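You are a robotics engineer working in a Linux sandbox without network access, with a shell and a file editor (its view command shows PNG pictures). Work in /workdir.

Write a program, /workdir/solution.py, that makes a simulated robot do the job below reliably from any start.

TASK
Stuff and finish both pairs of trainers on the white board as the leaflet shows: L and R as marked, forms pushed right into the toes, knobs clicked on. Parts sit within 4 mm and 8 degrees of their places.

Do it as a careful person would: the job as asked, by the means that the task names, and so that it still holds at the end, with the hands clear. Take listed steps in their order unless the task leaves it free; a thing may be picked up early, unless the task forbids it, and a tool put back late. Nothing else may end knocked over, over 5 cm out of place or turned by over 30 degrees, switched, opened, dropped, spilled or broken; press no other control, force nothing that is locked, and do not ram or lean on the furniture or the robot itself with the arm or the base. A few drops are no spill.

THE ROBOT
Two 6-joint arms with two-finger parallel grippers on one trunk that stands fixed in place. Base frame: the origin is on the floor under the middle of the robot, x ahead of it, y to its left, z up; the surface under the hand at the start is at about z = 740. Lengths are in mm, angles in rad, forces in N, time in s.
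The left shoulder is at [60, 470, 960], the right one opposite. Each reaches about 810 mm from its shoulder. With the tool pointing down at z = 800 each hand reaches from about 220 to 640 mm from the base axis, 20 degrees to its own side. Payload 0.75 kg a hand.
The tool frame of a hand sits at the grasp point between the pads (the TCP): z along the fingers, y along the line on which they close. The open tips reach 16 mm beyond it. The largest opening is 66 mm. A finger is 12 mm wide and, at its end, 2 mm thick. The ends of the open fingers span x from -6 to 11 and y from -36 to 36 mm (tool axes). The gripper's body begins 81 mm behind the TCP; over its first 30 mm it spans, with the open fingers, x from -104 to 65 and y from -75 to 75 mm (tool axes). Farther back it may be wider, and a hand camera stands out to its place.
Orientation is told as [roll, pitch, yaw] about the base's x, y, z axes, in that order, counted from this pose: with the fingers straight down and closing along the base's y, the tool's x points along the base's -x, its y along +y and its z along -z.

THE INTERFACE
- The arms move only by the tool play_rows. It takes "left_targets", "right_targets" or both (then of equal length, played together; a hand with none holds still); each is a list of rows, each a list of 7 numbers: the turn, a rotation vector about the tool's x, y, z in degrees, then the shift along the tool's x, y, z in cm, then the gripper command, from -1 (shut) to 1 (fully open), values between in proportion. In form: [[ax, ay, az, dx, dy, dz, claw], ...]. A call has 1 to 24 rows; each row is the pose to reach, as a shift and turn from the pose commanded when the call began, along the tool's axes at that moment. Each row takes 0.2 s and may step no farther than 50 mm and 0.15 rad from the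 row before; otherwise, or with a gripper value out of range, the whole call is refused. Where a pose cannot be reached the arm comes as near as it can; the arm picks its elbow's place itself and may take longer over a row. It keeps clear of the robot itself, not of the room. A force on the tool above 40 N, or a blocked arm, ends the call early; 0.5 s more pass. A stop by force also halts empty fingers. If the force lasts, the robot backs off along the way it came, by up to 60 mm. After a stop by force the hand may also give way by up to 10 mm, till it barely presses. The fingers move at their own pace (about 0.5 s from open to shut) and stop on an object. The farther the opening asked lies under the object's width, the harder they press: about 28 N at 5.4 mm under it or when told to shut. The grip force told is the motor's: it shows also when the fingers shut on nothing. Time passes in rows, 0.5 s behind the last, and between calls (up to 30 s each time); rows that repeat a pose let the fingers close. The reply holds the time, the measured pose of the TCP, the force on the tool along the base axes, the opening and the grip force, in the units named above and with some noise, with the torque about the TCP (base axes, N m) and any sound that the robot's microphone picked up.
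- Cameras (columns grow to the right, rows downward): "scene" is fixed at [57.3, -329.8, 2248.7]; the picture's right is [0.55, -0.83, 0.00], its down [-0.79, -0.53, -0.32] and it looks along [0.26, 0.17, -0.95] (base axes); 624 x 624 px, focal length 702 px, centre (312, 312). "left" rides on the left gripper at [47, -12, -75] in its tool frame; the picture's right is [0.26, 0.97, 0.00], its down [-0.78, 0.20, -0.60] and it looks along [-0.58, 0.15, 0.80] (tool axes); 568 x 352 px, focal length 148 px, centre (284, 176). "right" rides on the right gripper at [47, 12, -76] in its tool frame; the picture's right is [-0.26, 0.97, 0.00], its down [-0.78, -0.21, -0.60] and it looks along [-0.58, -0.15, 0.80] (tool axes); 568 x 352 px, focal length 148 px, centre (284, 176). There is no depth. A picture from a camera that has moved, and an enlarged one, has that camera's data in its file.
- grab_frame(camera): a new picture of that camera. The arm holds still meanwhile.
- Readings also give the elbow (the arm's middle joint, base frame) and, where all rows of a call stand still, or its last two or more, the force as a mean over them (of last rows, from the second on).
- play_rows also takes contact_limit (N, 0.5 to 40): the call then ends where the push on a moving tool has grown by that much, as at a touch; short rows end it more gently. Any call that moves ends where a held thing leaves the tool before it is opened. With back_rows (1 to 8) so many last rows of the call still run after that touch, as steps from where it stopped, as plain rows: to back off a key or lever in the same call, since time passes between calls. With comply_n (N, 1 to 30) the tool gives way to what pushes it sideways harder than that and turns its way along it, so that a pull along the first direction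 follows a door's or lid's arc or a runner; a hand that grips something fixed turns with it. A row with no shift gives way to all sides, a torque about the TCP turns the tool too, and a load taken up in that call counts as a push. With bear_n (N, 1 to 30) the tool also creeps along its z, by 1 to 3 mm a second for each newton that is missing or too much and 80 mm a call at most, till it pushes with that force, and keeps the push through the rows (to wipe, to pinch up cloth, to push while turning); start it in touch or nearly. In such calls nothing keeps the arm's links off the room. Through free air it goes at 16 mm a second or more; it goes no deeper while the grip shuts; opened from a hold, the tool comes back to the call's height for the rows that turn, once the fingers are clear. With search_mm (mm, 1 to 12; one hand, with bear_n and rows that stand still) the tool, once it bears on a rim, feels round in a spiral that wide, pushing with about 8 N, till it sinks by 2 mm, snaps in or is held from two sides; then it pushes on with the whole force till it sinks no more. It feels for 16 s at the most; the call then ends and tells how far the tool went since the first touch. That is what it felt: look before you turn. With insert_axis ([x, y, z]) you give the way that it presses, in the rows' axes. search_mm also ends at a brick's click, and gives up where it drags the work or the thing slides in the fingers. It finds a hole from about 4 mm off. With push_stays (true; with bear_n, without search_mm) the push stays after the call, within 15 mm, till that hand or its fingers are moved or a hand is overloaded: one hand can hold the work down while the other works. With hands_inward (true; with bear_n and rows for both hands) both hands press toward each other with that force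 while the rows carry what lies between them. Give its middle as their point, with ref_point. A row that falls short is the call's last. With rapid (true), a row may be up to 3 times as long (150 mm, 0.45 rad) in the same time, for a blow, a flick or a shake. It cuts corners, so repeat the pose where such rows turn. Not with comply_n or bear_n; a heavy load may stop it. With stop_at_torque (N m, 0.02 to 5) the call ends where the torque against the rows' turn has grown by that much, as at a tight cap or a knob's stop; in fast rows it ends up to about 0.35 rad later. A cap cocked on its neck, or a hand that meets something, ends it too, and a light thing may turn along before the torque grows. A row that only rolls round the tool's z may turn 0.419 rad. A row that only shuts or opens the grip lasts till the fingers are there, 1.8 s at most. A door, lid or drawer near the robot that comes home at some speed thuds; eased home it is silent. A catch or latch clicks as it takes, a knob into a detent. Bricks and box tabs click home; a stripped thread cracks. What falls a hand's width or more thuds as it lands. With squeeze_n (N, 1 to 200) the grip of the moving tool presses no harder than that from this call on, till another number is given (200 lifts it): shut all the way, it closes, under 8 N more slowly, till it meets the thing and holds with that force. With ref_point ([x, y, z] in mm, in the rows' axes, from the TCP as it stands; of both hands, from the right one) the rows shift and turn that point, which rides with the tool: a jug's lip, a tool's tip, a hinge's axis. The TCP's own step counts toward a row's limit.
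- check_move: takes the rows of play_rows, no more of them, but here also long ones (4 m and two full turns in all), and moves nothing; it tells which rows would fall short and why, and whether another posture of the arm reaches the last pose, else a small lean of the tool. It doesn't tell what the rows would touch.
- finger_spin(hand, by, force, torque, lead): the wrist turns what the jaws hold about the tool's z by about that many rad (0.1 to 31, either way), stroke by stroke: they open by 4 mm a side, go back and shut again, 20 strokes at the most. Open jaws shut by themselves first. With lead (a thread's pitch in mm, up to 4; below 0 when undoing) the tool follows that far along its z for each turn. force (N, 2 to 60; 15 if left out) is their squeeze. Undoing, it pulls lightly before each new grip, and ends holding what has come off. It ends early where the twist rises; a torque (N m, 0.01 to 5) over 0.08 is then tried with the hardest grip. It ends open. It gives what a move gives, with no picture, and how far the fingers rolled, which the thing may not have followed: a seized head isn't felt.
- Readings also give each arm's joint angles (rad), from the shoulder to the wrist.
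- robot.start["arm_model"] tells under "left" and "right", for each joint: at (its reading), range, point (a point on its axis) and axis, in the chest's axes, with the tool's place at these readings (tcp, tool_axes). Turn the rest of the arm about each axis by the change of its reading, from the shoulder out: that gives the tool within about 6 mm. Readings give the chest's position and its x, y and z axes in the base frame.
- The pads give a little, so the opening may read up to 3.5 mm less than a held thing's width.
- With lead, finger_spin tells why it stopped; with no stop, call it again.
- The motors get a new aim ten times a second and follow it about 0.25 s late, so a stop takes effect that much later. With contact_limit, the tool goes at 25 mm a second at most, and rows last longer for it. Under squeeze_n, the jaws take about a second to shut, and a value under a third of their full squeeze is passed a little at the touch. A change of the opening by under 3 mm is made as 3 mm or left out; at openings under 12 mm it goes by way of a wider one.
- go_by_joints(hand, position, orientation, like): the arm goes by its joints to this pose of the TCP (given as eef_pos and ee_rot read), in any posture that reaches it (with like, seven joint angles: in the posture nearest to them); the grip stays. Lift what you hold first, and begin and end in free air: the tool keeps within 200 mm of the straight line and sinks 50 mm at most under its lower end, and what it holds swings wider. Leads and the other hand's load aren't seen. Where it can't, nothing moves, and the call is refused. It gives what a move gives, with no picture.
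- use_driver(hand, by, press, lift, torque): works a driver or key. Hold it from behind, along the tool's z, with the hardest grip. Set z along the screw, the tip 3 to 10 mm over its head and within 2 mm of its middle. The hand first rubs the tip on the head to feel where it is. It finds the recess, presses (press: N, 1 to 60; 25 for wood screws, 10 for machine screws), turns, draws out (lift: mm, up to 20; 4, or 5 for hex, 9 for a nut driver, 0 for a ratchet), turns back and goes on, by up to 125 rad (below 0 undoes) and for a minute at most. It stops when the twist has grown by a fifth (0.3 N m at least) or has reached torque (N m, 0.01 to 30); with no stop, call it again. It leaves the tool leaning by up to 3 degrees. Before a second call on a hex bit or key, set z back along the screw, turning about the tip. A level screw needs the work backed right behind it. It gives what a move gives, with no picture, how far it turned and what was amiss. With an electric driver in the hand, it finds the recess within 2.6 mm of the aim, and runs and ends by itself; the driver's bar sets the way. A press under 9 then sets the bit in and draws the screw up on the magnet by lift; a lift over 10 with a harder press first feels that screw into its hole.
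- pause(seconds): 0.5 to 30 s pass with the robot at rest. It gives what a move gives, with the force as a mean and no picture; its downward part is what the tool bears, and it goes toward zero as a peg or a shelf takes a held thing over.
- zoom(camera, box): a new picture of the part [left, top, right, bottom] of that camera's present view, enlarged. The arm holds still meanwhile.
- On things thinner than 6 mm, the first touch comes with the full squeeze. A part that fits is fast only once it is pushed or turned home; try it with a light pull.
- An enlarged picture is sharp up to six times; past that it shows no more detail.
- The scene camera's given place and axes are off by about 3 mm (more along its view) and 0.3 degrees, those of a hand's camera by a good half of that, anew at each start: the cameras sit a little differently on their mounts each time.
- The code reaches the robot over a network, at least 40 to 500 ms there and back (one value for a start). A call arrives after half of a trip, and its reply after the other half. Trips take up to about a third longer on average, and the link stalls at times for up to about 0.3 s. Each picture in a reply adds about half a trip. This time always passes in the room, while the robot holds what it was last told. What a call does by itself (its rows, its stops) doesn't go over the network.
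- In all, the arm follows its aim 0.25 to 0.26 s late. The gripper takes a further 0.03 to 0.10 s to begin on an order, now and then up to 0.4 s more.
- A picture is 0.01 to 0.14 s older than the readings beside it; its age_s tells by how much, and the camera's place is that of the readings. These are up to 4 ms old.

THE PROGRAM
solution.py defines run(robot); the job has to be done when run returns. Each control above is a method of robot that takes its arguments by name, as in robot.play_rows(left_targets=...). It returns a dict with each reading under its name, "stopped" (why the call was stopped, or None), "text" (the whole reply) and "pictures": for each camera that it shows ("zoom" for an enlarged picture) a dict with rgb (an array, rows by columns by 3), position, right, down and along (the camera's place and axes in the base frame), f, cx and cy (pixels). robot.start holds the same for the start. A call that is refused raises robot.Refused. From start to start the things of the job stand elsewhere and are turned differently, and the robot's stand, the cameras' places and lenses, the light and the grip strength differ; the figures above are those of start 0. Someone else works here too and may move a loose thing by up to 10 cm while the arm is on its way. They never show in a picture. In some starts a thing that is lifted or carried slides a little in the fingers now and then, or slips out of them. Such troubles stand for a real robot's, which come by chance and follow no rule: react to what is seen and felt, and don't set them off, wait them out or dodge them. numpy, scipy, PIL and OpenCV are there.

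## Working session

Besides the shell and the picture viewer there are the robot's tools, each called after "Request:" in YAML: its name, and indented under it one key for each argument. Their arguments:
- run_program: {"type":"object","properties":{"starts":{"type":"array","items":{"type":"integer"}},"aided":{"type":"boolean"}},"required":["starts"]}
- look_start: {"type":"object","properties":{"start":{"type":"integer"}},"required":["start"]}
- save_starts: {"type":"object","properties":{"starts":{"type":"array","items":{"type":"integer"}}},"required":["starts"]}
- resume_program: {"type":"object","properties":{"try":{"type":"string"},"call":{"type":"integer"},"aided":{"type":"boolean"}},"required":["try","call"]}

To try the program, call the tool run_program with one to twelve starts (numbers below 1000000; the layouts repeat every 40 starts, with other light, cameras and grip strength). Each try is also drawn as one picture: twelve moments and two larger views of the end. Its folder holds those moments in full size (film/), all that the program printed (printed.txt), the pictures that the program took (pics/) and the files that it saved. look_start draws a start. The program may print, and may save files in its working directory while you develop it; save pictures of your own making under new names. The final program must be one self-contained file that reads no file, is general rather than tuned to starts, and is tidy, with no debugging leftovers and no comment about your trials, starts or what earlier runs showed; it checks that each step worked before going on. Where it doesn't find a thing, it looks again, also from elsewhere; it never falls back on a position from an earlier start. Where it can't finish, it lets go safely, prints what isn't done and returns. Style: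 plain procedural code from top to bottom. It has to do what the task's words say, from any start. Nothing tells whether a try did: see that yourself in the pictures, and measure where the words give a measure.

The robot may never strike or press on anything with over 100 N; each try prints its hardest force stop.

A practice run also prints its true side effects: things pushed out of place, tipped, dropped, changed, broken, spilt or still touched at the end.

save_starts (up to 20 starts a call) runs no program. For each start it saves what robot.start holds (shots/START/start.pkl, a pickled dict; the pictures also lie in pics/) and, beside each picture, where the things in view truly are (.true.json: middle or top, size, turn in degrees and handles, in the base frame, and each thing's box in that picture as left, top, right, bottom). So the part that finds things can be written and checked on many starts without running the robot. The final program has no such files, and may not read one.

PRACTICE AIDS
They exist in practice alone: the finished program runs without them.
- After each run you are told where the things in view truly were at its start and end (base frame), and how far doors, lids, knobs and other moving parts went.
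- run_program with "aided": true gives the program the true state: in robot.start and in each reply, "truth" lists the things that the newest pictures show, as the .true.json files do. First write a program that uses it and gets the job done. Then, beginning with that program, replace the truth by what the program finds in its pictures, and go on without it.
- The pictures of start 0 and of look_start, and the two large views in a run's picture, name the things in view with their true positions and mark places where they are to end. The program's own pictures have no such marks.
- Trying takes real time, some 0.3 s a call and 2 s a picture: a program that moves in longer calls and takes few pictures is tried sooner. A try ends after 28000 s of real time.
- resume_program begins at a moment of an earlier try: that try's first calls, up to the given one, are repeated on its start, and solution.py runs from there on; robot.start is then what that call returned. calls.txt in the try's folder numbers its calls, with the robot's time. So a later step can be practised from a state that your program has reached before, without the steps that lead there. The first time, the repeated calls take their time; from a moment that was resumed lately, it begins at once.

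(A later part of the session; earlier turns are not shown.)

```bash
cd /workdir; wc -l src/*; cat src/1_math.py src/2_arm.py
```

```text
  162 src/1_math.py
  156 src/2_arm.py
  304 src/3_vision.py
  320 src/4_things.py
  109 src/5_room.py
  243 src/6_plan.py
  215 src/7_go.py
  252 src/8_job.py
 1761 total
"""Stuff and finish two pairs of trainers on the white board, in the leaflet's order.

Lengths are in mm and angles in rad. Poses are 4x4 matrices in the base frame.
The frame of a thing has its origin on its underside, x toward its toe and z up.
"""
from types import SimpleNamespace

import cv2
import numpy as np
from scipy.optimize import least_squares, linear_sum_assignment
from scipy.spatial.transform import Rotation

TABLE = 740.0
SIDE = {"left": -1, "right": 1}
DOWN = np.diag([-1.0, 1.0, -1.0])
DEG = np.pi / 180
S = SimpleNamespace()


class Trouble(Exception):
    """A step did not work out."""


# ---------------------------------------------------------------- poses
# Most of these also take stacks of angles or poses.

def plane_turn(a, i, j):
    R = np.zeros(np.shape(a) + (3, 3)) + np.eye(3)
    R[..., i, i] = R[..., j, j] = np.cos(a)
    R[..., j, i], R[..., i, j] = np.sin(a), -np.sin(a)
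    return R


def rx(a):
    return plane_turn(a, 1, 2)


def ry(a):
    return plane_turn(a, 2, 0)


def rz(a):
    return plane_turn(a, 0, 1)


def pose(R=np.eye(3), p=(0, 0, 0)):
    T = np.zeros(np.broadcast_shapes(R.shape[:-2], np.shape(p)[:-1]) + (4, 4))
    T[..., :3, :3], T[..., :3, 3], T[..., 3, 3] = R, p, 1
    return T


def shift(x=0.0, y=0.0, z=0.0):
    return pose(p=np.stack(np.broadcast_arrays(x, y, z), -1))


def flat(x, y, yaw=0.0, z=TABLE):
    return shift(x, y, z) @ pose(rz(yaw))


def inv(T):
    return np.linalg.inv(T)


def apply(T, points):
    return np.asarray(points, float) @ T[:3, :3].T + T[:3, 3]


def apply_each(poses, points):
    return points @ poses[..., :3, :3].swapaxes(-1, -2) + poses[..., None, :3, 3]


def rotvec(T):
    return Rotation.from_matrix(T[..., :3, :3]).as_rotvec()


def nudge(d, centre=np.zeros(3)):
    """The motion that turns by d[:3] about centre and then shifts by d[3:]."""
    R = Rotation.from_rotvec(d[:3]).as_matrix()
    return pose(R, centre + d[3:] - R @ centre)


def between(A, B, t):
    R = A[:3, :3] @ Rotation.from_rotvec(t * rotvec(inv(A) @ B)).as_matrix()
    return pose(R, A[:3, 3] + t * (B[:3, 3] - A[:3, 3]))


def norm(v):
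    return np.linalg.norm(v, axis=-1)


def apart(A, B):
    return norm(A[..., :3, 3] - B[..., :3, 3])


def grid(*axes):
    return np.stack(np.meshgrid(*axes, indexing="ij"), -1).reshape(-1, len(axes))


def resample(rows, along, marks):
    return np.column_stack([np.interp(marks, along, column) for column in rows.T])


def wrap(a):
    return (a + np.pi) % (2 * np.pi) - np.pi


def heading(T):
    return np.arctan2(T[..., 1, 0], T[..., 0, 0])


def tool(p, toward=0.0, lean=0.0, roll=0.0):
    """The hand at p, its fingers leaning from straight down toward an azimuth."""
    return pose(rz(toward) @ ry(-lean) @ rz(roll) @ DOWN, p)


# ---------------------------------------------------------------- arm model

UPPER, FOREARM, HAND = np.array([60.0, 0, 300]), 300.0, 199.8
TIP = shift(2, 0, 16)
LOW = np.array([-3.0, -1.75, 0.32, -2.9, 0.12, -2.97])
HIGH = np.array([3.0, 1.228, 3.0, 2.9, 2.12, 2.97])


def shoulder(hand):
    return np.array([60.0, -470.0 * SIDE[hand], 960.0])


def bearing(hand, p):
    return np.arctan2(*(np.asarray(p) - shoulder(hand))[1::-1])


def elbow(hand, q):
    return shoulder(hand) + rz(SIDE[hand] * q[0]) @ ry(q[1]) @ UPPER


def forward(hand, q):
    s, q = SIDE[hand], np.moveaxis(q, -1, 0)
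    A = rz(s * q[0]) @ ry(q[1])
    B = A @ ry(q[2])
    R = B @ rz(s * q[3]) @ ry(q[4]) @ rz(s * q[5])
    return pose(R, shoulder(hand) + A @ UPPER + FOREARM * B[..., 2] + HAND * R[..., 2])


def wrist(hand, T):
    """Where the wrist is for a tool pose, from the shoulder."""
    return T[..., :3, 3] - HAND * T[..., :3, 2] - shoulder(hand)


def inverse(hand, T):
    """The elbow-up joint angles for a tool pose; the arm is straight where the pose is too far."""
    s, upper, crook = SIDE[hand], norm(UPPER), np.arctan2(UPPER[0], UPPER[2])
    x, y, z = np.moveaxis(wrist(hand, T), -1, 0)
    c = np.clip((x * x + y * y + z * z - upper ** 2 - FOREARM ** 2) / (2 * upper * FOREARM), -1, 1)
    azimuth, bend = np.arctan2(y, x), np.arccos(c)
    rise = np.arctan2(np.hypot(x, y), z) - np.arctan2(FOREARM * np.sin(bend), upper + FOREARM * c)
    M = ry(-rise - bend) @ rz(-azimuth) @ T[..., :3, :3]
    return np.stack([s * azimuth, rise - crook, bend + crook, s * np.arctan2(M[..., 1, 2], M[..., 0, 2]),
                     np.arccos(np.clip(M[..., 2, 2], -1, 1)), s * np.arctan2(M[..., 2, 1], -M[..., 2, 0])], -1)


def allowed(q):
    return ((q > LOW) & (q < HIGH)).all(-1)


# ---------------------------------------------------------------- true hand poses
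# Each arm's errors are 18 numbers: joint offsets, the base's pose and the camera's seat.

ERROR_SIZE = np.r_[np.array([1.0, 0.6, 0.6, 2.5, 2.5, 2.5]) * DEG,
                   np.full(3, 0.25 * DEG), np.full(3, 6.0), np.full(3, 0.15 * DEG), np.full(3, 2.0)]


def true_tool(hand, q, errors=None):
    e = S.arm[hand].errors if errors is None else errors
    return nudge(e[6:12], shoulder(hand)) @ forward(hand, q + e[:6])


def true_seat(hand, errors=None):
    e = S.arm[hand].errors if errors is None else errors
    return nudge(e[12:], S.arm[hand].seat[:3, 3]) @ S.arm[hand].seat


def joints_for(hand, T):
    """The joint readings at which the hand truly has pose T."""
    e = S.arm[hand].errors
    return inverse(hand, inv(nudge(e[6:12], shoulder(hand))) @ T) - e[:6]


def take_readings(reply):
    for hand, arm in S.arm.items():
        R = Rotation.from_euler("xyz", reply[hand + "_ee_rot"]).as_matrix() @ DOWN
        arm.read = pose(R, reply[hand + "_eef_pos"])
        rounded, exact = np.delete(reply[hand + "_joint angles"], 2), inverse(hand, arm.read)
        arm.q = exact if abs(exact - rounded).max() < 0.01 else rounded
        arm.width = reply[hand + "_gripper_width"]
    S.snapped |= "snap" in reply["text"] or "click" in reply["text"]


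def where(hand):
    return true_tool(hand, S.arm[hand].q)


def fit_errors(hand):
    """Fit the arm's errors to every sighting of the board."""
    arm = S.arm[hand]

    def misfit(x):
        e = x * ERROR_SIZE
        seat = true_seat(hand, e)
        out = [x]
        for q, seen, weight in arm.sightings:
            C = true_tool(hand, q, e) @ seat
            out.append(weight @ np.r_[rotvec(C @ inv(seen)), C[:3, 3] - seen[:3, 3]])
        return np.concatenate(out)

    arm.errors = least_squares(misfit, arm.errors / ERROR_SIZE, loss="soft_l1", f_scale=2, max_nfev=12).x * ERROR_SIZE


# ---------------------------------------------------------------- moving
# A joint stops short of its command by its friction and the arm's weight, so every row leads it by that much.

LEVER = np.array([650, 650, 450, 150, 200, 20])
SIX = np.arange(6)


def leads(hand, q):
    """How far each joint's command has to be ahead of it, for a falling and for a rising angle."""
    upper, fore = (ry(q[1]) @ UPPER)[0] / 300, np.sin(q[1] + q[2])
    out = (rz(-SIDE[hand] * q[0]) @ forward(hand, q)[:3, 2])[0]
    load = S.arm[hand].load * np.array([upper + fore + 0.7 * out, fore + 0.7 * out])
    return np.array([[-2.6, -9.6 - 28 * upper - 16.3 * fore - 4.8 * out - 2.5 * load[0],
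                      -4.3 - 11.2 * fore - 3 * out - 2.5 * load[1], -2.9, -3.9, -1.9],
                     [2.8, 0.5 - 7.5 * upper - 0.5 * load[0], -1.7 + 2.3 * fore + 3 * out - 0.5 * load[1],
                      2.2, 4.7, 3.3]]) / 1000


def play(hand, commands, **options):
    """Play commanded joint angles as rows."""
    arm = S.arm[hand]
    poses, last = [], arm.command
    for q in commands:
        T = forward(hand, q)
        n = int(max(apart(T, last) / 49, norm(rotvec(inv(last) @ T)) / 0.147)) + 1
        poses += [between(last, T, (i + 1) / n) for i in range(n)]
        last = T
    for i in range(0, len(poses), 24):
        steps = [inv(arm.command) @ T for T in poses[i:i + 24]]
        rows = [np.r_[rotvec(D) / DEG, D[:3, 3] / 10, arm.claw].tolist() for D in steps]
        reply = S.robot.play_rows(**{hand + "_targets": rows}, **options)
        take_readings(reply)
        if reply["stopped"] or "out of reach" in reply["text"]:
            arm.aim, arm.command, arm.lost = arm.q, arm.read, True
            raise Trouble("the %s arm was stopped: %s" % (hand, reply["stopped"] or "out of reach"))
        arm.command = poses[i:i + 24][-1]
    arm.aim = commands[-1]


def follow(hand, path, **options):
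    """Move through joint angles, leading each joint by its friction."""
    arm = S.arm[hand]
    lead, turned, commands = np.clip(arm.aim - arm.q, *leads(hand, arm.q)), arm.q.copy(), []
    for q in path:
        going = abs(q - turned) * LEVER > 0.35
        lead = np.where(going, leads(hand, q)[(q > turned).astype(int), SIX], lead)
        turned = np.where(going, q, turned)
        commands.append(turned + lead)
    play(hand, commands + commands[-1:], **options)


def glide(hand, *poses, step=12.0):
    """Move the hand along straight lines through the poses."""
    line = [where(hand)]
    for B in poses:
        A = line[-1]
        n = int(max(apart(A, B) / step, norm(rotvec(inv(A) @ B)) / min(0.11, step / 150))) + 1
        line += [between(A, B, (i + 1) / n) for i in range(n)]
    path = joints_for(hand, np.array(line))
    if not allowed(path[1:]).all() or abs(np.diff(path, axis=0)).max() > 0.6:
        raise Trouble("a pose is out of the %s arm's reach" % hand)
    follow(hand, path[1:])


def settle(hand, T, within=1.3, tries=3):
    """Work off what is left between the hand and pose T, in free air."""
    trim = np.zeros(3)
    for i in range(tries):
        miss = T[:3, 3] - where(hand)[:3, 3]
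        if norm(miss) < within:
            break
        trim += 0.8 * np.clip(miss, -4, 4) * (i > 0)
        glide(hand, shift(*trim) @ T)


def set_claw(hand, width, **options):
    """Open or shut the fingers to a width, the arm keeping still."""
    arm = S.arm[hand]
    arm.claw = float(np.clip(width / 33 - 1, -1, 1))
    play(hand, [arm.aim] * 3, **options)


def jump(hand, q):
    """Go by the joints in free air, which also makes the commanded pose known again."""
    arm = S.arm[hand]
    aim = q + leads(hand, q)[(q > arm.q).astype(int), SIX]
    T = forward(hand, aim)
    reply = S.robot.go_by_joints(hand=hand, position=T[:3, 3].tolist(), like=np.insert(aim, 2, 0).tolist(),
                                 orientation=Rotation.from_matrix(T[:3, :3] @ DOWN).as_euler("xyz").tolist())
    take_readings(reply)
    arm.aim, arm.command, arm.lost = aim, T, bool(reply["stopped"])


def start_arms(robot):
    S.robot, S.snapped = robot, False
    S.arm = {hand: SimpleNamespace(errors=np.zeros(18), load=0.0, claw=1.0, lost=True, sightings=[], leg=None)
             for hand in SIDE}
    take_readings(robot.start)
    for hand, arm in S.arm.items():
        arm.seat = inv(arm.read) @ camera_pose(robot.start["pictures"][hand])
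        arm.aim, arm.command = arm.q, arm.read
```

```bash
cd /workdir; cat src/8_job.py
```

```text
# ---------------------------------------------------------------- the steps
# Each of them does one round of work and tells whether the step is done.

PAIRS = (("black", "L"), ("black", "R"), ("orange", "L"), ("orange", "R"))


def the(kind, *which):
    if not known(kind, *which):
        raise Trouble("the %s is not to be seen" % " ".join([*which, kind]))
    return known(kind, *which)[0]


def shoe_of(bay):
    return the("shoe", *PAIRS[bay])


def is_near(T, goal, distance, angle):
    return norm((T - goal)[:2, 3]) < distance and abs(wrap(heading(T) - heading(goal))) < angle


def seat_shoe(bay):
    """Bring a shoe to its bay, look at it there and set it right."""
    shoe, goal = shoe_of(bay), bay_pose(bay)
    leg = plan(shoe, [from_over(goal)])
    if leg is None:
        raise Trouble("no way is free for the %s" % name_of(shoe))
    go_over(leg)
    shoe.placed = is_near(shoe.pose, goal, 2.0, 2.5 * DEG) and sits_level(shoe.pose)
    if shoe.placed:
        return True
    if is_near(shoe.pose, goal, 10, 6 * DEG):
        take(leg, 12)
        set_down(leg, goal)
    else:
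        fetch(leg)
        set_down(leg, leg.path[-1])
    return False


def pass_ahead():
    """Move the orange left shoe to its own side now, if the black pair would bar its way."""
    shoe, goal = shoe_of(2), bay_pose(2)
    second, now = shoe_of(1), shoe_of(1).pose
    second.pose = bay_pose(1)
    later = plan(shoe, [from_over(goal)])
    second.pose = now
    if later is not None and later.cost < 11:
        return True
    spots = [spot for spot in resting_places(shoe, room_without(shoe), goal)
             if is_near(spot.path[-1], S.board @ shift(y=-320), 130, 35 * DEG)]
    leg = plan(shoe, spots) if spots else None
    if leg is None or advance(leg) and not set_down(leg, leg.path[-1]):
        return True
    return False


def leg_for(kind, places, bay):
    """The next leg for a form or knob for a bay, shared out so that the later bays are served well too."""
    the(kind)
    shoes = [shoe_of(i) for i in range(bay, 4)]
    legs = [[plan(thing, places(shoe), shoe) for thing in known(kind)] for shoe in shoes]
    costs = np.array([[40 if leg is None else leg.cost for leg in row] for row in legs], float)
    costs[0] = 1.2 * costs[0] - 1000
    return legs[0][linear_sum_assignment(costs)[1][0]]


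def bring_near(bay):
    """Stand the shoe beside the board if it cannot be stuffed in its bay."""
    shoe, _ = shoe_of(bay), the("form")
    if shoe.placed and np.isfinite(stuffing_cost(shoe, shoe.pose)):
        return True
    shoe.placed = False
    leg = plan(shoe, work_places(shoe))
    if not advance(leg):
        return False
    set_down(leg, leg.path[-1])
    confirm(leg.hand, shoe)
    return sits_level(shoe.pose) and is_near(shoe.pose, leg.path[-1], 8, 8 * DEG)


def put_form(bay):
    """Slip a form into the shoe, round end first."""
    shoe, leg = shoe_of(bay), leg_for("form", form_places, bay)
    if not advance(leg):
        return False
    path = leg.path @ leg.grip
    settle(leg.hand, path[0])
    glide(leg.hand, *path[1:], step=5)
    if apart(where(leg.hand), path[-1]) > 8:
        glide(leg.hand, *path[-2::-1], step=6)
        raise Trouble("the form jams in the %s" % name_of(shoe))
    check_hold(leg)
    forget(leg.thing)
    S.stuffed.add(bay)
    let_go(leg, leg.path[-1], leg.path[0])
    return True


def fingers_into(shoe, choices):
    """Bring shut fingers over the collar; gives the hand and its path in the shoe."""
    cost, hand, path, way = plan_fingers(shoe, choices)
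    if not np.isfinite(cost):
        raise Trouble("no hand gets into the %s" % name_of(shoe))
    reach(hand, shoe.pose @ path[0], 0)
    confirm(hand, shoe)
    return hand, path


def fingertip(shoe, T):
    return (inv(shoe.pose) @ T @ TIP)[:3, 3]


def drag_form(bay):
    """Stroke the form forward until the fingers drop in behind it, and push it under the tongue."""
    shoe = shoe_of(bay)
    hand, (outside, over, down, ahead, up, *push) = fingers_into(shoe, STROKES)
    aside = -4 * np.sin(2 * (bearing(hand, shoe.pose[:3, 3]) - heading(shoe.pose)))
    for _ in range(16):
        glide(hand, shoe.pose @ over, step=9)
        glide(hand, shoe.pose @ down, step=4)
        start = fingertip(shoe, where(hand))
        if start[2] < 45:
            glide(hand, *shoe.pose @ push, step=4)
            glide(hand, shoe.pose @ up, shoe.pose @ outside, step=8)
            return True
        glide(hand, shoe.pose @ shift(y=aside) @ ahead, step=16)
        aside -= np.clip(0.7 * (fingertip(shoe, where(hand)) - start)[1], -2, 2)
        glide(hand, shoe.pose @ up, step=8)
        sight(hand, shoe)
    glide(hand, shoe.pose @ outside)
    raise Trouble("the form does not move in the %s" % name_of(shoe))


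def push_form(bay):
    """Push the form right into the toe, and check how deep the fingers got."""
    shoe = shoe_of(bay)
    hand, path = fingers_into(shoe, [PUSH])
    glide(hand, *shoe.pose @ path[1:3], step=6)
    if fingertip(shoe, where(hand))[2] > 45:
        glide(hand, shoe.pose @ path[0])
        drag_form(bay)
        return False
    glide(hand, shoe.pose @ path[3], step=4)
    sight(hand, shoe)
    glide(hand, *shoe.pose @ path[4:6], step=3)
    if fingertip(shoe, where(hand))[2] < 28:
        glide(hand, *shoe.pose @ path[6:-2], step=3)
    deepest = where(hand)
    glide(hand, *shoe.pose @ path[[-2, -1, 0]], step=6)
    confirm(hand, shoe)
    return fingertip(shoe, deepest)[0] > -8.5


def click_knob(bay):
    """Set a knob on the shoe's post and press until it is heard to snap."""
    shoe, leg = shoe_of(bay), leg_for("knob", knob_places, bay)
    if not advance(leg):
        return False
    end = inv(shoe.pose) @ leg.path[-1]
    sight(leg.hand, shoe, 4)
    end = shoe.pose @ end
    S.snapped = False
    T = seek(leg, shift(z=14) @ end, shift(z=1) @ end)
    for beyond in (22, 30, 38, 46):
        if not S.snapped:
            glide(leg.hand, shift(z=-beyond) @ T, step=4)
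    glide(leg.hand, shift(z=1) @ where(leg.hand))
    if not S.snapped:
        glide(leg.hand, leg.path[0] @ leg.grip, step=6)
        raise Trouble("the knob does not click on the %s" % name_of(shoe))
    forget(leg.thing)
    shoe.knob = True
    let_go(leg, end, shift(z=HOVER) @ end)
    return True


def slide_in(thing, places, rim, rest):
    """Bring the ring or the card over its peg or slot, lower it past the rim, let go and look at it."""
    leg = plan(thing, places)
    if not advance(leg):
        return False
    end = leg.path[-1]
    lowest = apply(end, SOLID[thing.kind])[:, 2].min()
    seek(leg, shift(z=TABLE + rim + 4 - lowest) @ end, end)
    let_go(leg, rest, leg.path[0])
    thing.placed = sight(leg.hand, thing, 4) and is_near(thing.pose, rest, 4, 8 * DEG)
    return True


def hang_ring(colour):
    return slide_in(the("ring", colour), ring_places(colour), PEG_TOP, S.board @ shift(*PEGS[colour], BOARD_TOP))


def slot_card():
    return slide_in(the("card"), card_places(), SLOT_TOP, S.board @ shift(SLOT, 0, BOARD_TOP))


def get_ready():
    for hand in SIDE:
        jump(hand, park_angles(hand))
    if not find_board():
        raise Trouble("the board is not to be seen")
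    S.room = bare_room()
    for hand in SIDE:
        calibrate(hand)
    survey()
    return True


def list_steps():
    """The job in the leaflet's order: what is to be done, the step and its arguments."""
    names = ["the %s %s trainer" % pair for pair in PAIRS]
    steps = [("finding the board and the parts", get_ready)]
    for bay, name in enumerate(names):
        steps += [("making way", pass_ahead)] * (bay == 1) + [(name + " in its bay", seat_shoe, bay)]
    for bay, name in enumerate(names):
        steps += [("a form in the toe of " + name, step, bay)
                  for step in (bring_near, put_form, drag_form, push_form, seat_shoe)]
    for bay, name in enumerate(names):
        steps += [("a knob on " + name, step, bay) for step in (click_knob, seat_shoe)]
    steps += [("the %s ring on its peg" % colour, hang_ring, colour) for colour in PEGS]
    return steps + [("the card in its slot", slot_card)]


def persist(step, *arguments):
    """Repeat a step until it is done, starting afresh after trouble. Tells whether it got done."""
    troubles, muddled = 0, False
    for _ in range(14):
        try:
            if muddled:
                recover()
            muddled = False
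            if step(*arguments):
                return True
        except (Trouble, S.robot.Refused) as trouble:
            print("Trouble:", trouble)
            troubles, muddled = troubles + 1, True
            if troubles > 4:
                break
    return False


def run(robot):
    start_arms(robot)
    start_cameras()
    S.things, S.stuffed, steps = [], set(), list_steps()
    while steps and persist(*steps[0][1:]):
        steps.pop(0)
    park(*SIDE)
    print("Not done: " + "; ".join(dict.fromkeys(step[0] for step in steps)) if steps else "All done.")
```

```bash
cd /workdir; cat src/3_vision.py
```

```text
# ---------------------------------------------------------------- pictures

LIGHT, RED, WARM, BLUE = range(4)
PLATE = (176.0, 841.0)


def camera_pose(picture):
    R = np.array([picture["right"], picture["down"], picture["along"]], float).T
    return pose(Rotation.from_matrix(R).as_matrix(), picture["position"])


def make_view(picture, place):
    """A picture with its camera's true pose and the colour channels in which edges are sought."""
    rgb = np.asarray(picture["rgb"]).astype(np.float32)
    r, g, b = np.moveaxis(cv2.GaussianBlur(rgb, (0, 0), 0.8), 2, 0)
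    return SimpleNamespace(rgb=rgb, place=place, f=picture["f"], centre=np.array([picture["cx"], picture["cy"]]) - 0.5,
                           size=np.array(rgb.shape[1::-1]), channels=np.stack([b, r - g, r - b, b - g]),
                           free=np.ones(rgb.shape[:2], bool), blurred={})


def pixels(view, points):
    """Where points of the base frame show in a view, and how far ahead of it they are."""
    P = apply(inv(view.place), points)
    return view.f * P[..., :2] / np.maximum(P[..., 2:], 1e-3) + view.centre, P[..., 2]


def in_view(view, uv, depth):
    u, v = np.moveaxis(np.clip(uv, 0, view.size - 1).astype(int), -1, 0)
    return (depth > 15) & (uv > 2).all(-1) & (uv < view.size - 3).all(-1) & view.free[v, u]


def sample(channels, which, uv):
    height, width = channels.shape[1:]
    u, v = np.clip(uv[..., 0], 0, width - 1), np.clip(uv[..., 1], 0, height - 1) + height * which
    return cv2.remap(channels.reshape(-1, width), u.astype(np.float32), v.astype(np.float32), cv2.INTER_LINEAR)


def from_above(view, frame, half, grain):
    """The view laid flat on the plane of a frame: colours, where they are valid, and each cell's place."""
    x, y = np.meshgrid(np.arange(half[0], -half[0] - 1e-6, -grain), np.arange(half[1], -half[1] - 1e-6, -grain),
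                       indexing="ij")
    points = apply(frame, np.stack([x, y, 0 * x], -1))
    uv, depth = pixels(view, points)
    valid = in_view(view, uv, depth)
    uv = np.clip(uv, -1, view.size).astype(np.float32)
    return cv2.remap(view.rgb, uv[..., 0], uv[..., 1], cv2.INTER_LINEAR), valid, points


def zoom_box(whole, points):
    """The box of a camera's view that holds the points, or None if they are not in it."""
    uv, depth = pixels(whole, points)
    if (depth < 15).all():
        return None
    uv = np.clip(uv[depth >= 15], 0, whole.size)
    half = np.clip(np.max(np.ptp(uv, axis=0) / whole.size), 1 / 6, 1) * whole.size / 2
    middle = np.clip((uv.min(0) + uv.max(0)) / 2, half, whole.size - half)
    return [int(round(v)) for v in np.r_[middle - half, middle + half]]


FINGER = np.array([[x, y, z] for z, xs, thick in ((17, (-3, 10), 3.5), (-50, (-27, 35), 33))
                   for x in xs for y in (-1, thick)], float)


def hide(view, points):
    """Mark what lies behind the hull of the points as not seen."""
    hull = cv2.convexHull(np.clip(pixels(view, points)[0], -2e4, 2e4).astype(np.int32))
    view.free &= cv2.fillConvexPoly(np.zeros(view.free.shape, np.uint8), hull, 1) == 0


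def mask_fingers(view, width):
    for side in (1, -1):
        hide(view, apply(view.hand, (FINGER + [0, width / 2, 0]) * [1, side, 1]))


def mask_arms(view):
    cube = grid((-1, 1), (-1, 1), (-1, 1))
    hide(view, grid((0, PLATE[0]), (-590, 590), PLATE[1:]))
    for hand, arm in S.arm.items():
        joints = [shoulder(hand) - [0, 0, 150], shoulder(hand), elbow(hand, arm.q), apply(arm.read, [0, 0, -HAND])]
        for a, b, girth in zip(joints, joints[1:], (70, 45, 35)):
            hide(view, np.vstack([a + girth * cube, b + girth * cube]))
        hide(view, apply(arm.read, np.vstack([grid((-105, 60), (-75, 75), (-75, -140)), grid([0], (-36, 36), (16, -200))])))


def look(camera, points=None):
    """A new view from a camera, enlarged on the given points."""
    whole = S.whole[camera]
    whole.place = S.scene_place if camera == "scene" else where(camera) @ true_seat(camera)
    box = None if points is None else zoom_box(whole, points)
    if box is None or box[2] - box[0] > 0.95 * whole.size[0]:
        picture = S.robot.grab_frame(camera=camera)["pictures"][camera]
    else:
        picture = S.robot.zoom(camera=camera, box=box)["pictures"]["zoom"]
    view = make_view(picture, whole.place)
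    if camera != "scene":
        view.q, view.hand = S.arm[camera].q, where(camera)
        mask_fingers(view, S.arm[camera].width)
    return view


def look_over_table():
    """One fine view of the table, pieced together from evenly exposed enlargements of the scene camera."""
    whole = look("scene")
    uv = pixels(whole, apply(S.board, grid(np.arange(-240, 300, 20), np.arange(-620, 621, 20), (0, 90))))[0]
    rgb, tile = np.zeros((*3 * whole.size[::-1], 3), np.float32), whole.size // 3
    for cell in grid(range(3), range(3)):
        if (uv // tile == cell).all(1).sum() > 3:
            box, (left, top) = np.r_[cell * tile, cell * tile + tile], cell * whole.size
            part = S.robot.zoom(camera="scene", box=box.tolist())["pictures"]["zoom"]["rgb"]
            gain = whole.rgb[box[1]:box[3], box[0]:box[2]].mean((0, 1)) / np.mean(part, (0, 1))
            rgb[top:top + whole.size[1], left:left + whole.size[0]] = gain * part
    cx, cy = 3 * (whole.centre + 0.5)
    view = make_view(dict(rgb=rgb, f=3 * whole.f, cx=cx, cy=cy), whole.place)
    view.free = rgb.any(2)
    mask_arms(view)
    return view


# ---------------------------------------------------------------- edge models
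# An edge is a row: point, tangent, channel. The channel grows toward the tangent's right.

def chain(points, step=4.0, channel=LIGHT):
    rows = []
    points = np.asarray(points, float)
        length = norm(b - a)
        n = max(1, round(length / step))
        rows += [np.r_[a + (b - a) * (i + 0.5) / n, (b - a) / length, channel] for i in range(n)]
    return np.array(rows)


def polygon(xy, z, step=4.0, sign=1, channel=LIGHT):
    """A level polygon whose channel is lower inside (sign 1) or higher inside (sign -1)."""
    P = np.c_[xy, np.full(len(xy), z)]
    if sign * np.cross(P, np.roll(P, -1, 0))[:, 2].sum() < 0:
        P = P[::-1]
    return chain(np.vstack([P, P[:1]]), step, channel)


def circle(centre, radius, n=24, sign=1, channel=LIGHT):
    a = sign * np.arange(n) * 2 * np.pi / n
    c, s, zero = np.cos(a), np.sin(a), np.zeros(n)
    return np.c_[centre + radius * np.c_[c, s, zero], -sign * s, sign * c, zero, zero + channel]


def rectangle(x, y, half_x, half_y):
    return np.array([[-1, -1], [1, -1], [1, 1], [-1, 1]]) * [half_x, half_y] + [x, y]


def moved(T, edges):
    return np.c_[apply(T, edges[:, :3]), edges[:, 3:6] @ T[:3, :3].T, edges[:, 6]]


def project_edges(view, edges):
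    uv, depth = pixels(view, edges[:, :3])
    t = pixels(view, edges[:, :3] + 0.2 * edges[:, 3:6])[0] - uv
    t /= norm(t)[:, None] + 1e-9
    return uv, np.c_[t[:, 1], -t[:, 0]] * -1, in_view(view, uv, depth)


def find_edges(view, edges, reach):
    """For each model edge, the nearest strong step in the picture along its normal."""
    uv, n, visible = project_edges(view, edges)
    s = np.arange(-reach - 1, reach + 1.01, 0.5)
    profile = sample(view.channels, edges[:, 6:], uv[:, None] + s[:, None] * n[:, None])
    g, s = profile[:, 2:] - profile[:, :-2], s[1:-1]
    i, j = np.clip(np.argmax(g * np.exp(-0.5 * (s / reach) ** 2), 1), 1, len(s) - 2), np.arange(len(edges))
    a, b, c = g[j, i - 1], g[j, i], g[j, i + 1]
    offset = s[i] + 0.5 * np.clip(0.5 * (a - c) / np.minimum(a - 2 * b + c, -1e-6), -1, 1)
    weight = np.clip(b / 10, 0, 1) * (b > 1.8) * (b >= a) * (b >= c) * visible
    return uv + offset[:, None] * n, n, weight, visible


def align(views, model, start, doubt, reaches=(10, 6, 4, 3, 2, 2), centre=None):
    """Refine the pose of a model on the edges in the views.

    model(view, pose) gives edges in the thing's frame; doubt is how far the start may be off
    (three turns about centre, three shifts). Gives the pose, the number of edges that were met,
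    their share of those in view, and the information matrix.
    """
    centre = start[:3, 3] if centre is None else centre
    d, prior = np.zeros(6), np.diag(np.asarray(doubt, float) ** -2)
    for reach in reaches:
        T = nudge(d, centre) @ start
        shapes = [model(view, T) for view in views]
        hits = [find_edges(view, moved(T, edges), reach) for view, edges in zip(views, shapes)]
        scale = 0.25 * reach
        for _ in range(3):
            T = nudge(d, centre) @ start
            info, pull, met, shown = np.zeros((6, 6)), np.zeros(6), 0, 0
            for view, edges, (uv, n, weight, visible) in zip(views, shapes, hits):
                P = apply(T, edges[:, :3])
                now, depth = pixels(view, P)
                miss = np.sum((uv - now) * n, 1) * visible
                G = np.c_[view.f * n, -np.sum(n * (now - view.centre), 1)] / np.maximum(depth, 15)[:, None]
                G = G @ view.place[:3, :3].T * visible[:, None]
                J = np.c_[np.cross(P - centre - d[3:], G), G]
                k = weight / (1 + (miss / scale) ** 2) / max(1, scale) ** 2
                info, pull = info + J.T @ (J * k[:, None]), pull + J.T @ (k * miss)
                met, shown = met + np.sum((weight > 0) & (abs(miss) < 0.6 * reach)), shown + visible.sum()
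            d = d + np.linalg.solve(info + prior, pull - prior @ d)
    return SimpleNamespace(pose=nudge(d, centre) @ start, met=met, shown=shown, share=met / max(shown, 1), info=info)


def rate(view, edges, poses, blur):
    """How well the edges lie on steps in the picture, at each of the poses."""
    if blur not in view.blurred:
        view.blurred[blur] = np.stack([cv2.GaussianBlur(c, (0, 0), blur) for c in view.channels])
    uv, depth = pixels(view, apply_each(poses, edges[:, :3]))
    t = pixels(view, apply_each(poses, edges[:, :3] + 0.2 * edges[:, 3:6]))[0] - uv
    n = np.stack([-t[..., 1], t[..., 0]], -1) * blur / (norm(t)[..., None] + 1e-9)
    step = sample(view.blurred[blur], edges[:, 6], uv + n) - sample(view.blurred[blur], edges[:, 6], uv - n)
    return (np.clip(step, -10, 25) * in_view(view, uv, depth)).mean(1)


# ---------------------------------------------------------------- the board

FLOOR, TOP = 9.0, 17.0
BAY_FLOOR, BOARD_TOP = 8.0, 16.0
BAY_Y = (150.0, 50.0, -50.0, -150.0)
GLYPH = {"L": [np.array([[17.3, 12], [-17.3, 12], [-17.3, -13.7], [-11.9, -13.7], [-11.9, 5], [17.3, 5]])],
         "R": [np.array([[16.6, 14.2], [-16.7, 14.2], [-16.7, 7.4], [-3.9, 7.4], [-3.9, -1], [-16.7, -8.9],
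                         [-16.7, -16.3], [-3, -7.5], [-0.7, -11.5], [3.8, -14.5], [8.9, -14.7], [13.3, -12.5],
                         [15.6, -9], [16.6, -4.6]]),
               np.array([[11.3, 7.5], [11.3, -2.8], [10.9, -5.4], [8.7, -7.7], [4.2, -7.7], [2.4, -6.3],
                         [1.3, -4.3], [1.3, 7.5]])]}


def letter(name, x, y, z, scale, step=4.0):
    return np.vstack([polygon(xy * scale + [x, y], z, step, 1 - 2 * i) for i, xy in enumerate(GLYPH[name])])


def board_edges():
    parts = []
    for name, y in zip("LRLR", BAY_Y):
        parts += [polygon(rectangle(-34, y, 25, 15), FLOOR, 5), letter(name, 41, y, FLOOR + 0.2, 1),
                  letter(name, -116.1, y, TOP + 0.1, 0.5, 3)]
    for s in (1, -1):
        parts += [chain([[128.1 * s, 190 * s, TOP], [128.1 * s, -190 * s, TOP]], 8),
                  chain([[-116 * s, 202.1 * s, TOP], [116 * s, 202.1 * s, TOP]], 8)]
    return np.vstack(parts)


BOARD = board_edges()


def spot_board(view):
    """The board's rough pose, by matching a drawing of it to the view laid flat."""
    grain = 2.5
    drawing = np.ones((int(250 / grain), int(396 / grain), 3), np.float32)
    for i, (name, y) in enumerate(zip("LRLR", BAY_Y)):
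        shapes = [(rectangle(-34, y, 25, 15), (0.85, 0.35, 0.15) if i > 1 else (0.2, 0.2, 0.2)),
                  (GLYPH[name][0] + [41, y], (0.2, 0.2, 0.2))]
        for xy, colour in shapes:
            cells = (np.array(drawing.shape[1::-1]) - 1) / 2 - xy[:, ::-1] / grain
            cv2.fillPoly(drawing, [np.round(cells).astype(np.int32)], colour)
    found = []
    for yaw in np.arange(-12, 13, 3) * DEG:
        rgb, _, points = from_above(view, flat(520, 0, yaw, TABLE + FLOOR), (350, 500), grain)
        score = cv2.matchTemplate(rgb, drawing, cv2.TM_CCOEFF_NORMED)
        i, j = np.unravel_index(score.argmax(), score.shape)
        found.append((score.max(), *points[i + len(drawing) // 2, j + drawing.shape[1] // 2, :2], yaw))
    return flat(*max(found)[1:])


def box_corners(T, low, high):
    return apply(T, grid(*zip(low, high)))


def find_board():
    """Fix the board's pose and correct the scene camera's place on it."""
    rough = spot_board(look("scene"))
    view = look("scene", box_corners(rough, (-150, -220, 0), (150, 220, 20)))
    fit = align([view], lambda *_: BOARD, rough, [0.004, 0.004, 0.05, 8, 8, 4], (14, 10, 6, 4, 3, 2, 2))
    if fit.met < 250 or fit.share < 0.55:
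        return False
    S.board = flat(*fit.pose[:2, 3], heading(fit.pose))
    S.scene_place = S.board @ inv(fit.pose) @ S.scene_place
    return True


def sight_board(hand, view, span):
    """Locate the hand's camera on the board, seeking over span rad, and refit the arm's errors."""
    eye, start = view.place[:3, 3], S.board
    if span:
        steps = np.arange(-span, span + 1e-6, 0.014)
        turns = grid(steps, steps, steps[::2]) @ view.place[:3, :3].T
        poses = np.array([nudge(np.r_[w, 0, 0, 0], eye) @ start for w in turns])
        start = poses[rate(view, BOARD[::3], poses, 3).argmax()]
    fit = align([view], lambda *_: BOARD, start, [0.05] * 3 + [15] * 3, (14, 10, 6, 4, 3, 2, 2), eye)
    if fit.met < 110 or fit.share < 0.6:
        return False
    spread = np.linalg.inv(fit.info) * 0.3 + np.diag([0.0012] * 3 + [0.3] * 3) ** 2
    S.arm[hand].sightings.append((view.q, S.board @ inv(fit.pose) @ view.place, np.linalg.inv(np.linalg.cholesky(spread))))
    fit_errors(hand)
    return True


def start_cameras():
    pictures = S.robot.start["pictures"]
    S.whole = {name: make_view(pictures[name], camera_pose(pictures[name])) for name in ("scene", *SIDE)}
    S.scene_place = S.whole["scene"].place
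```

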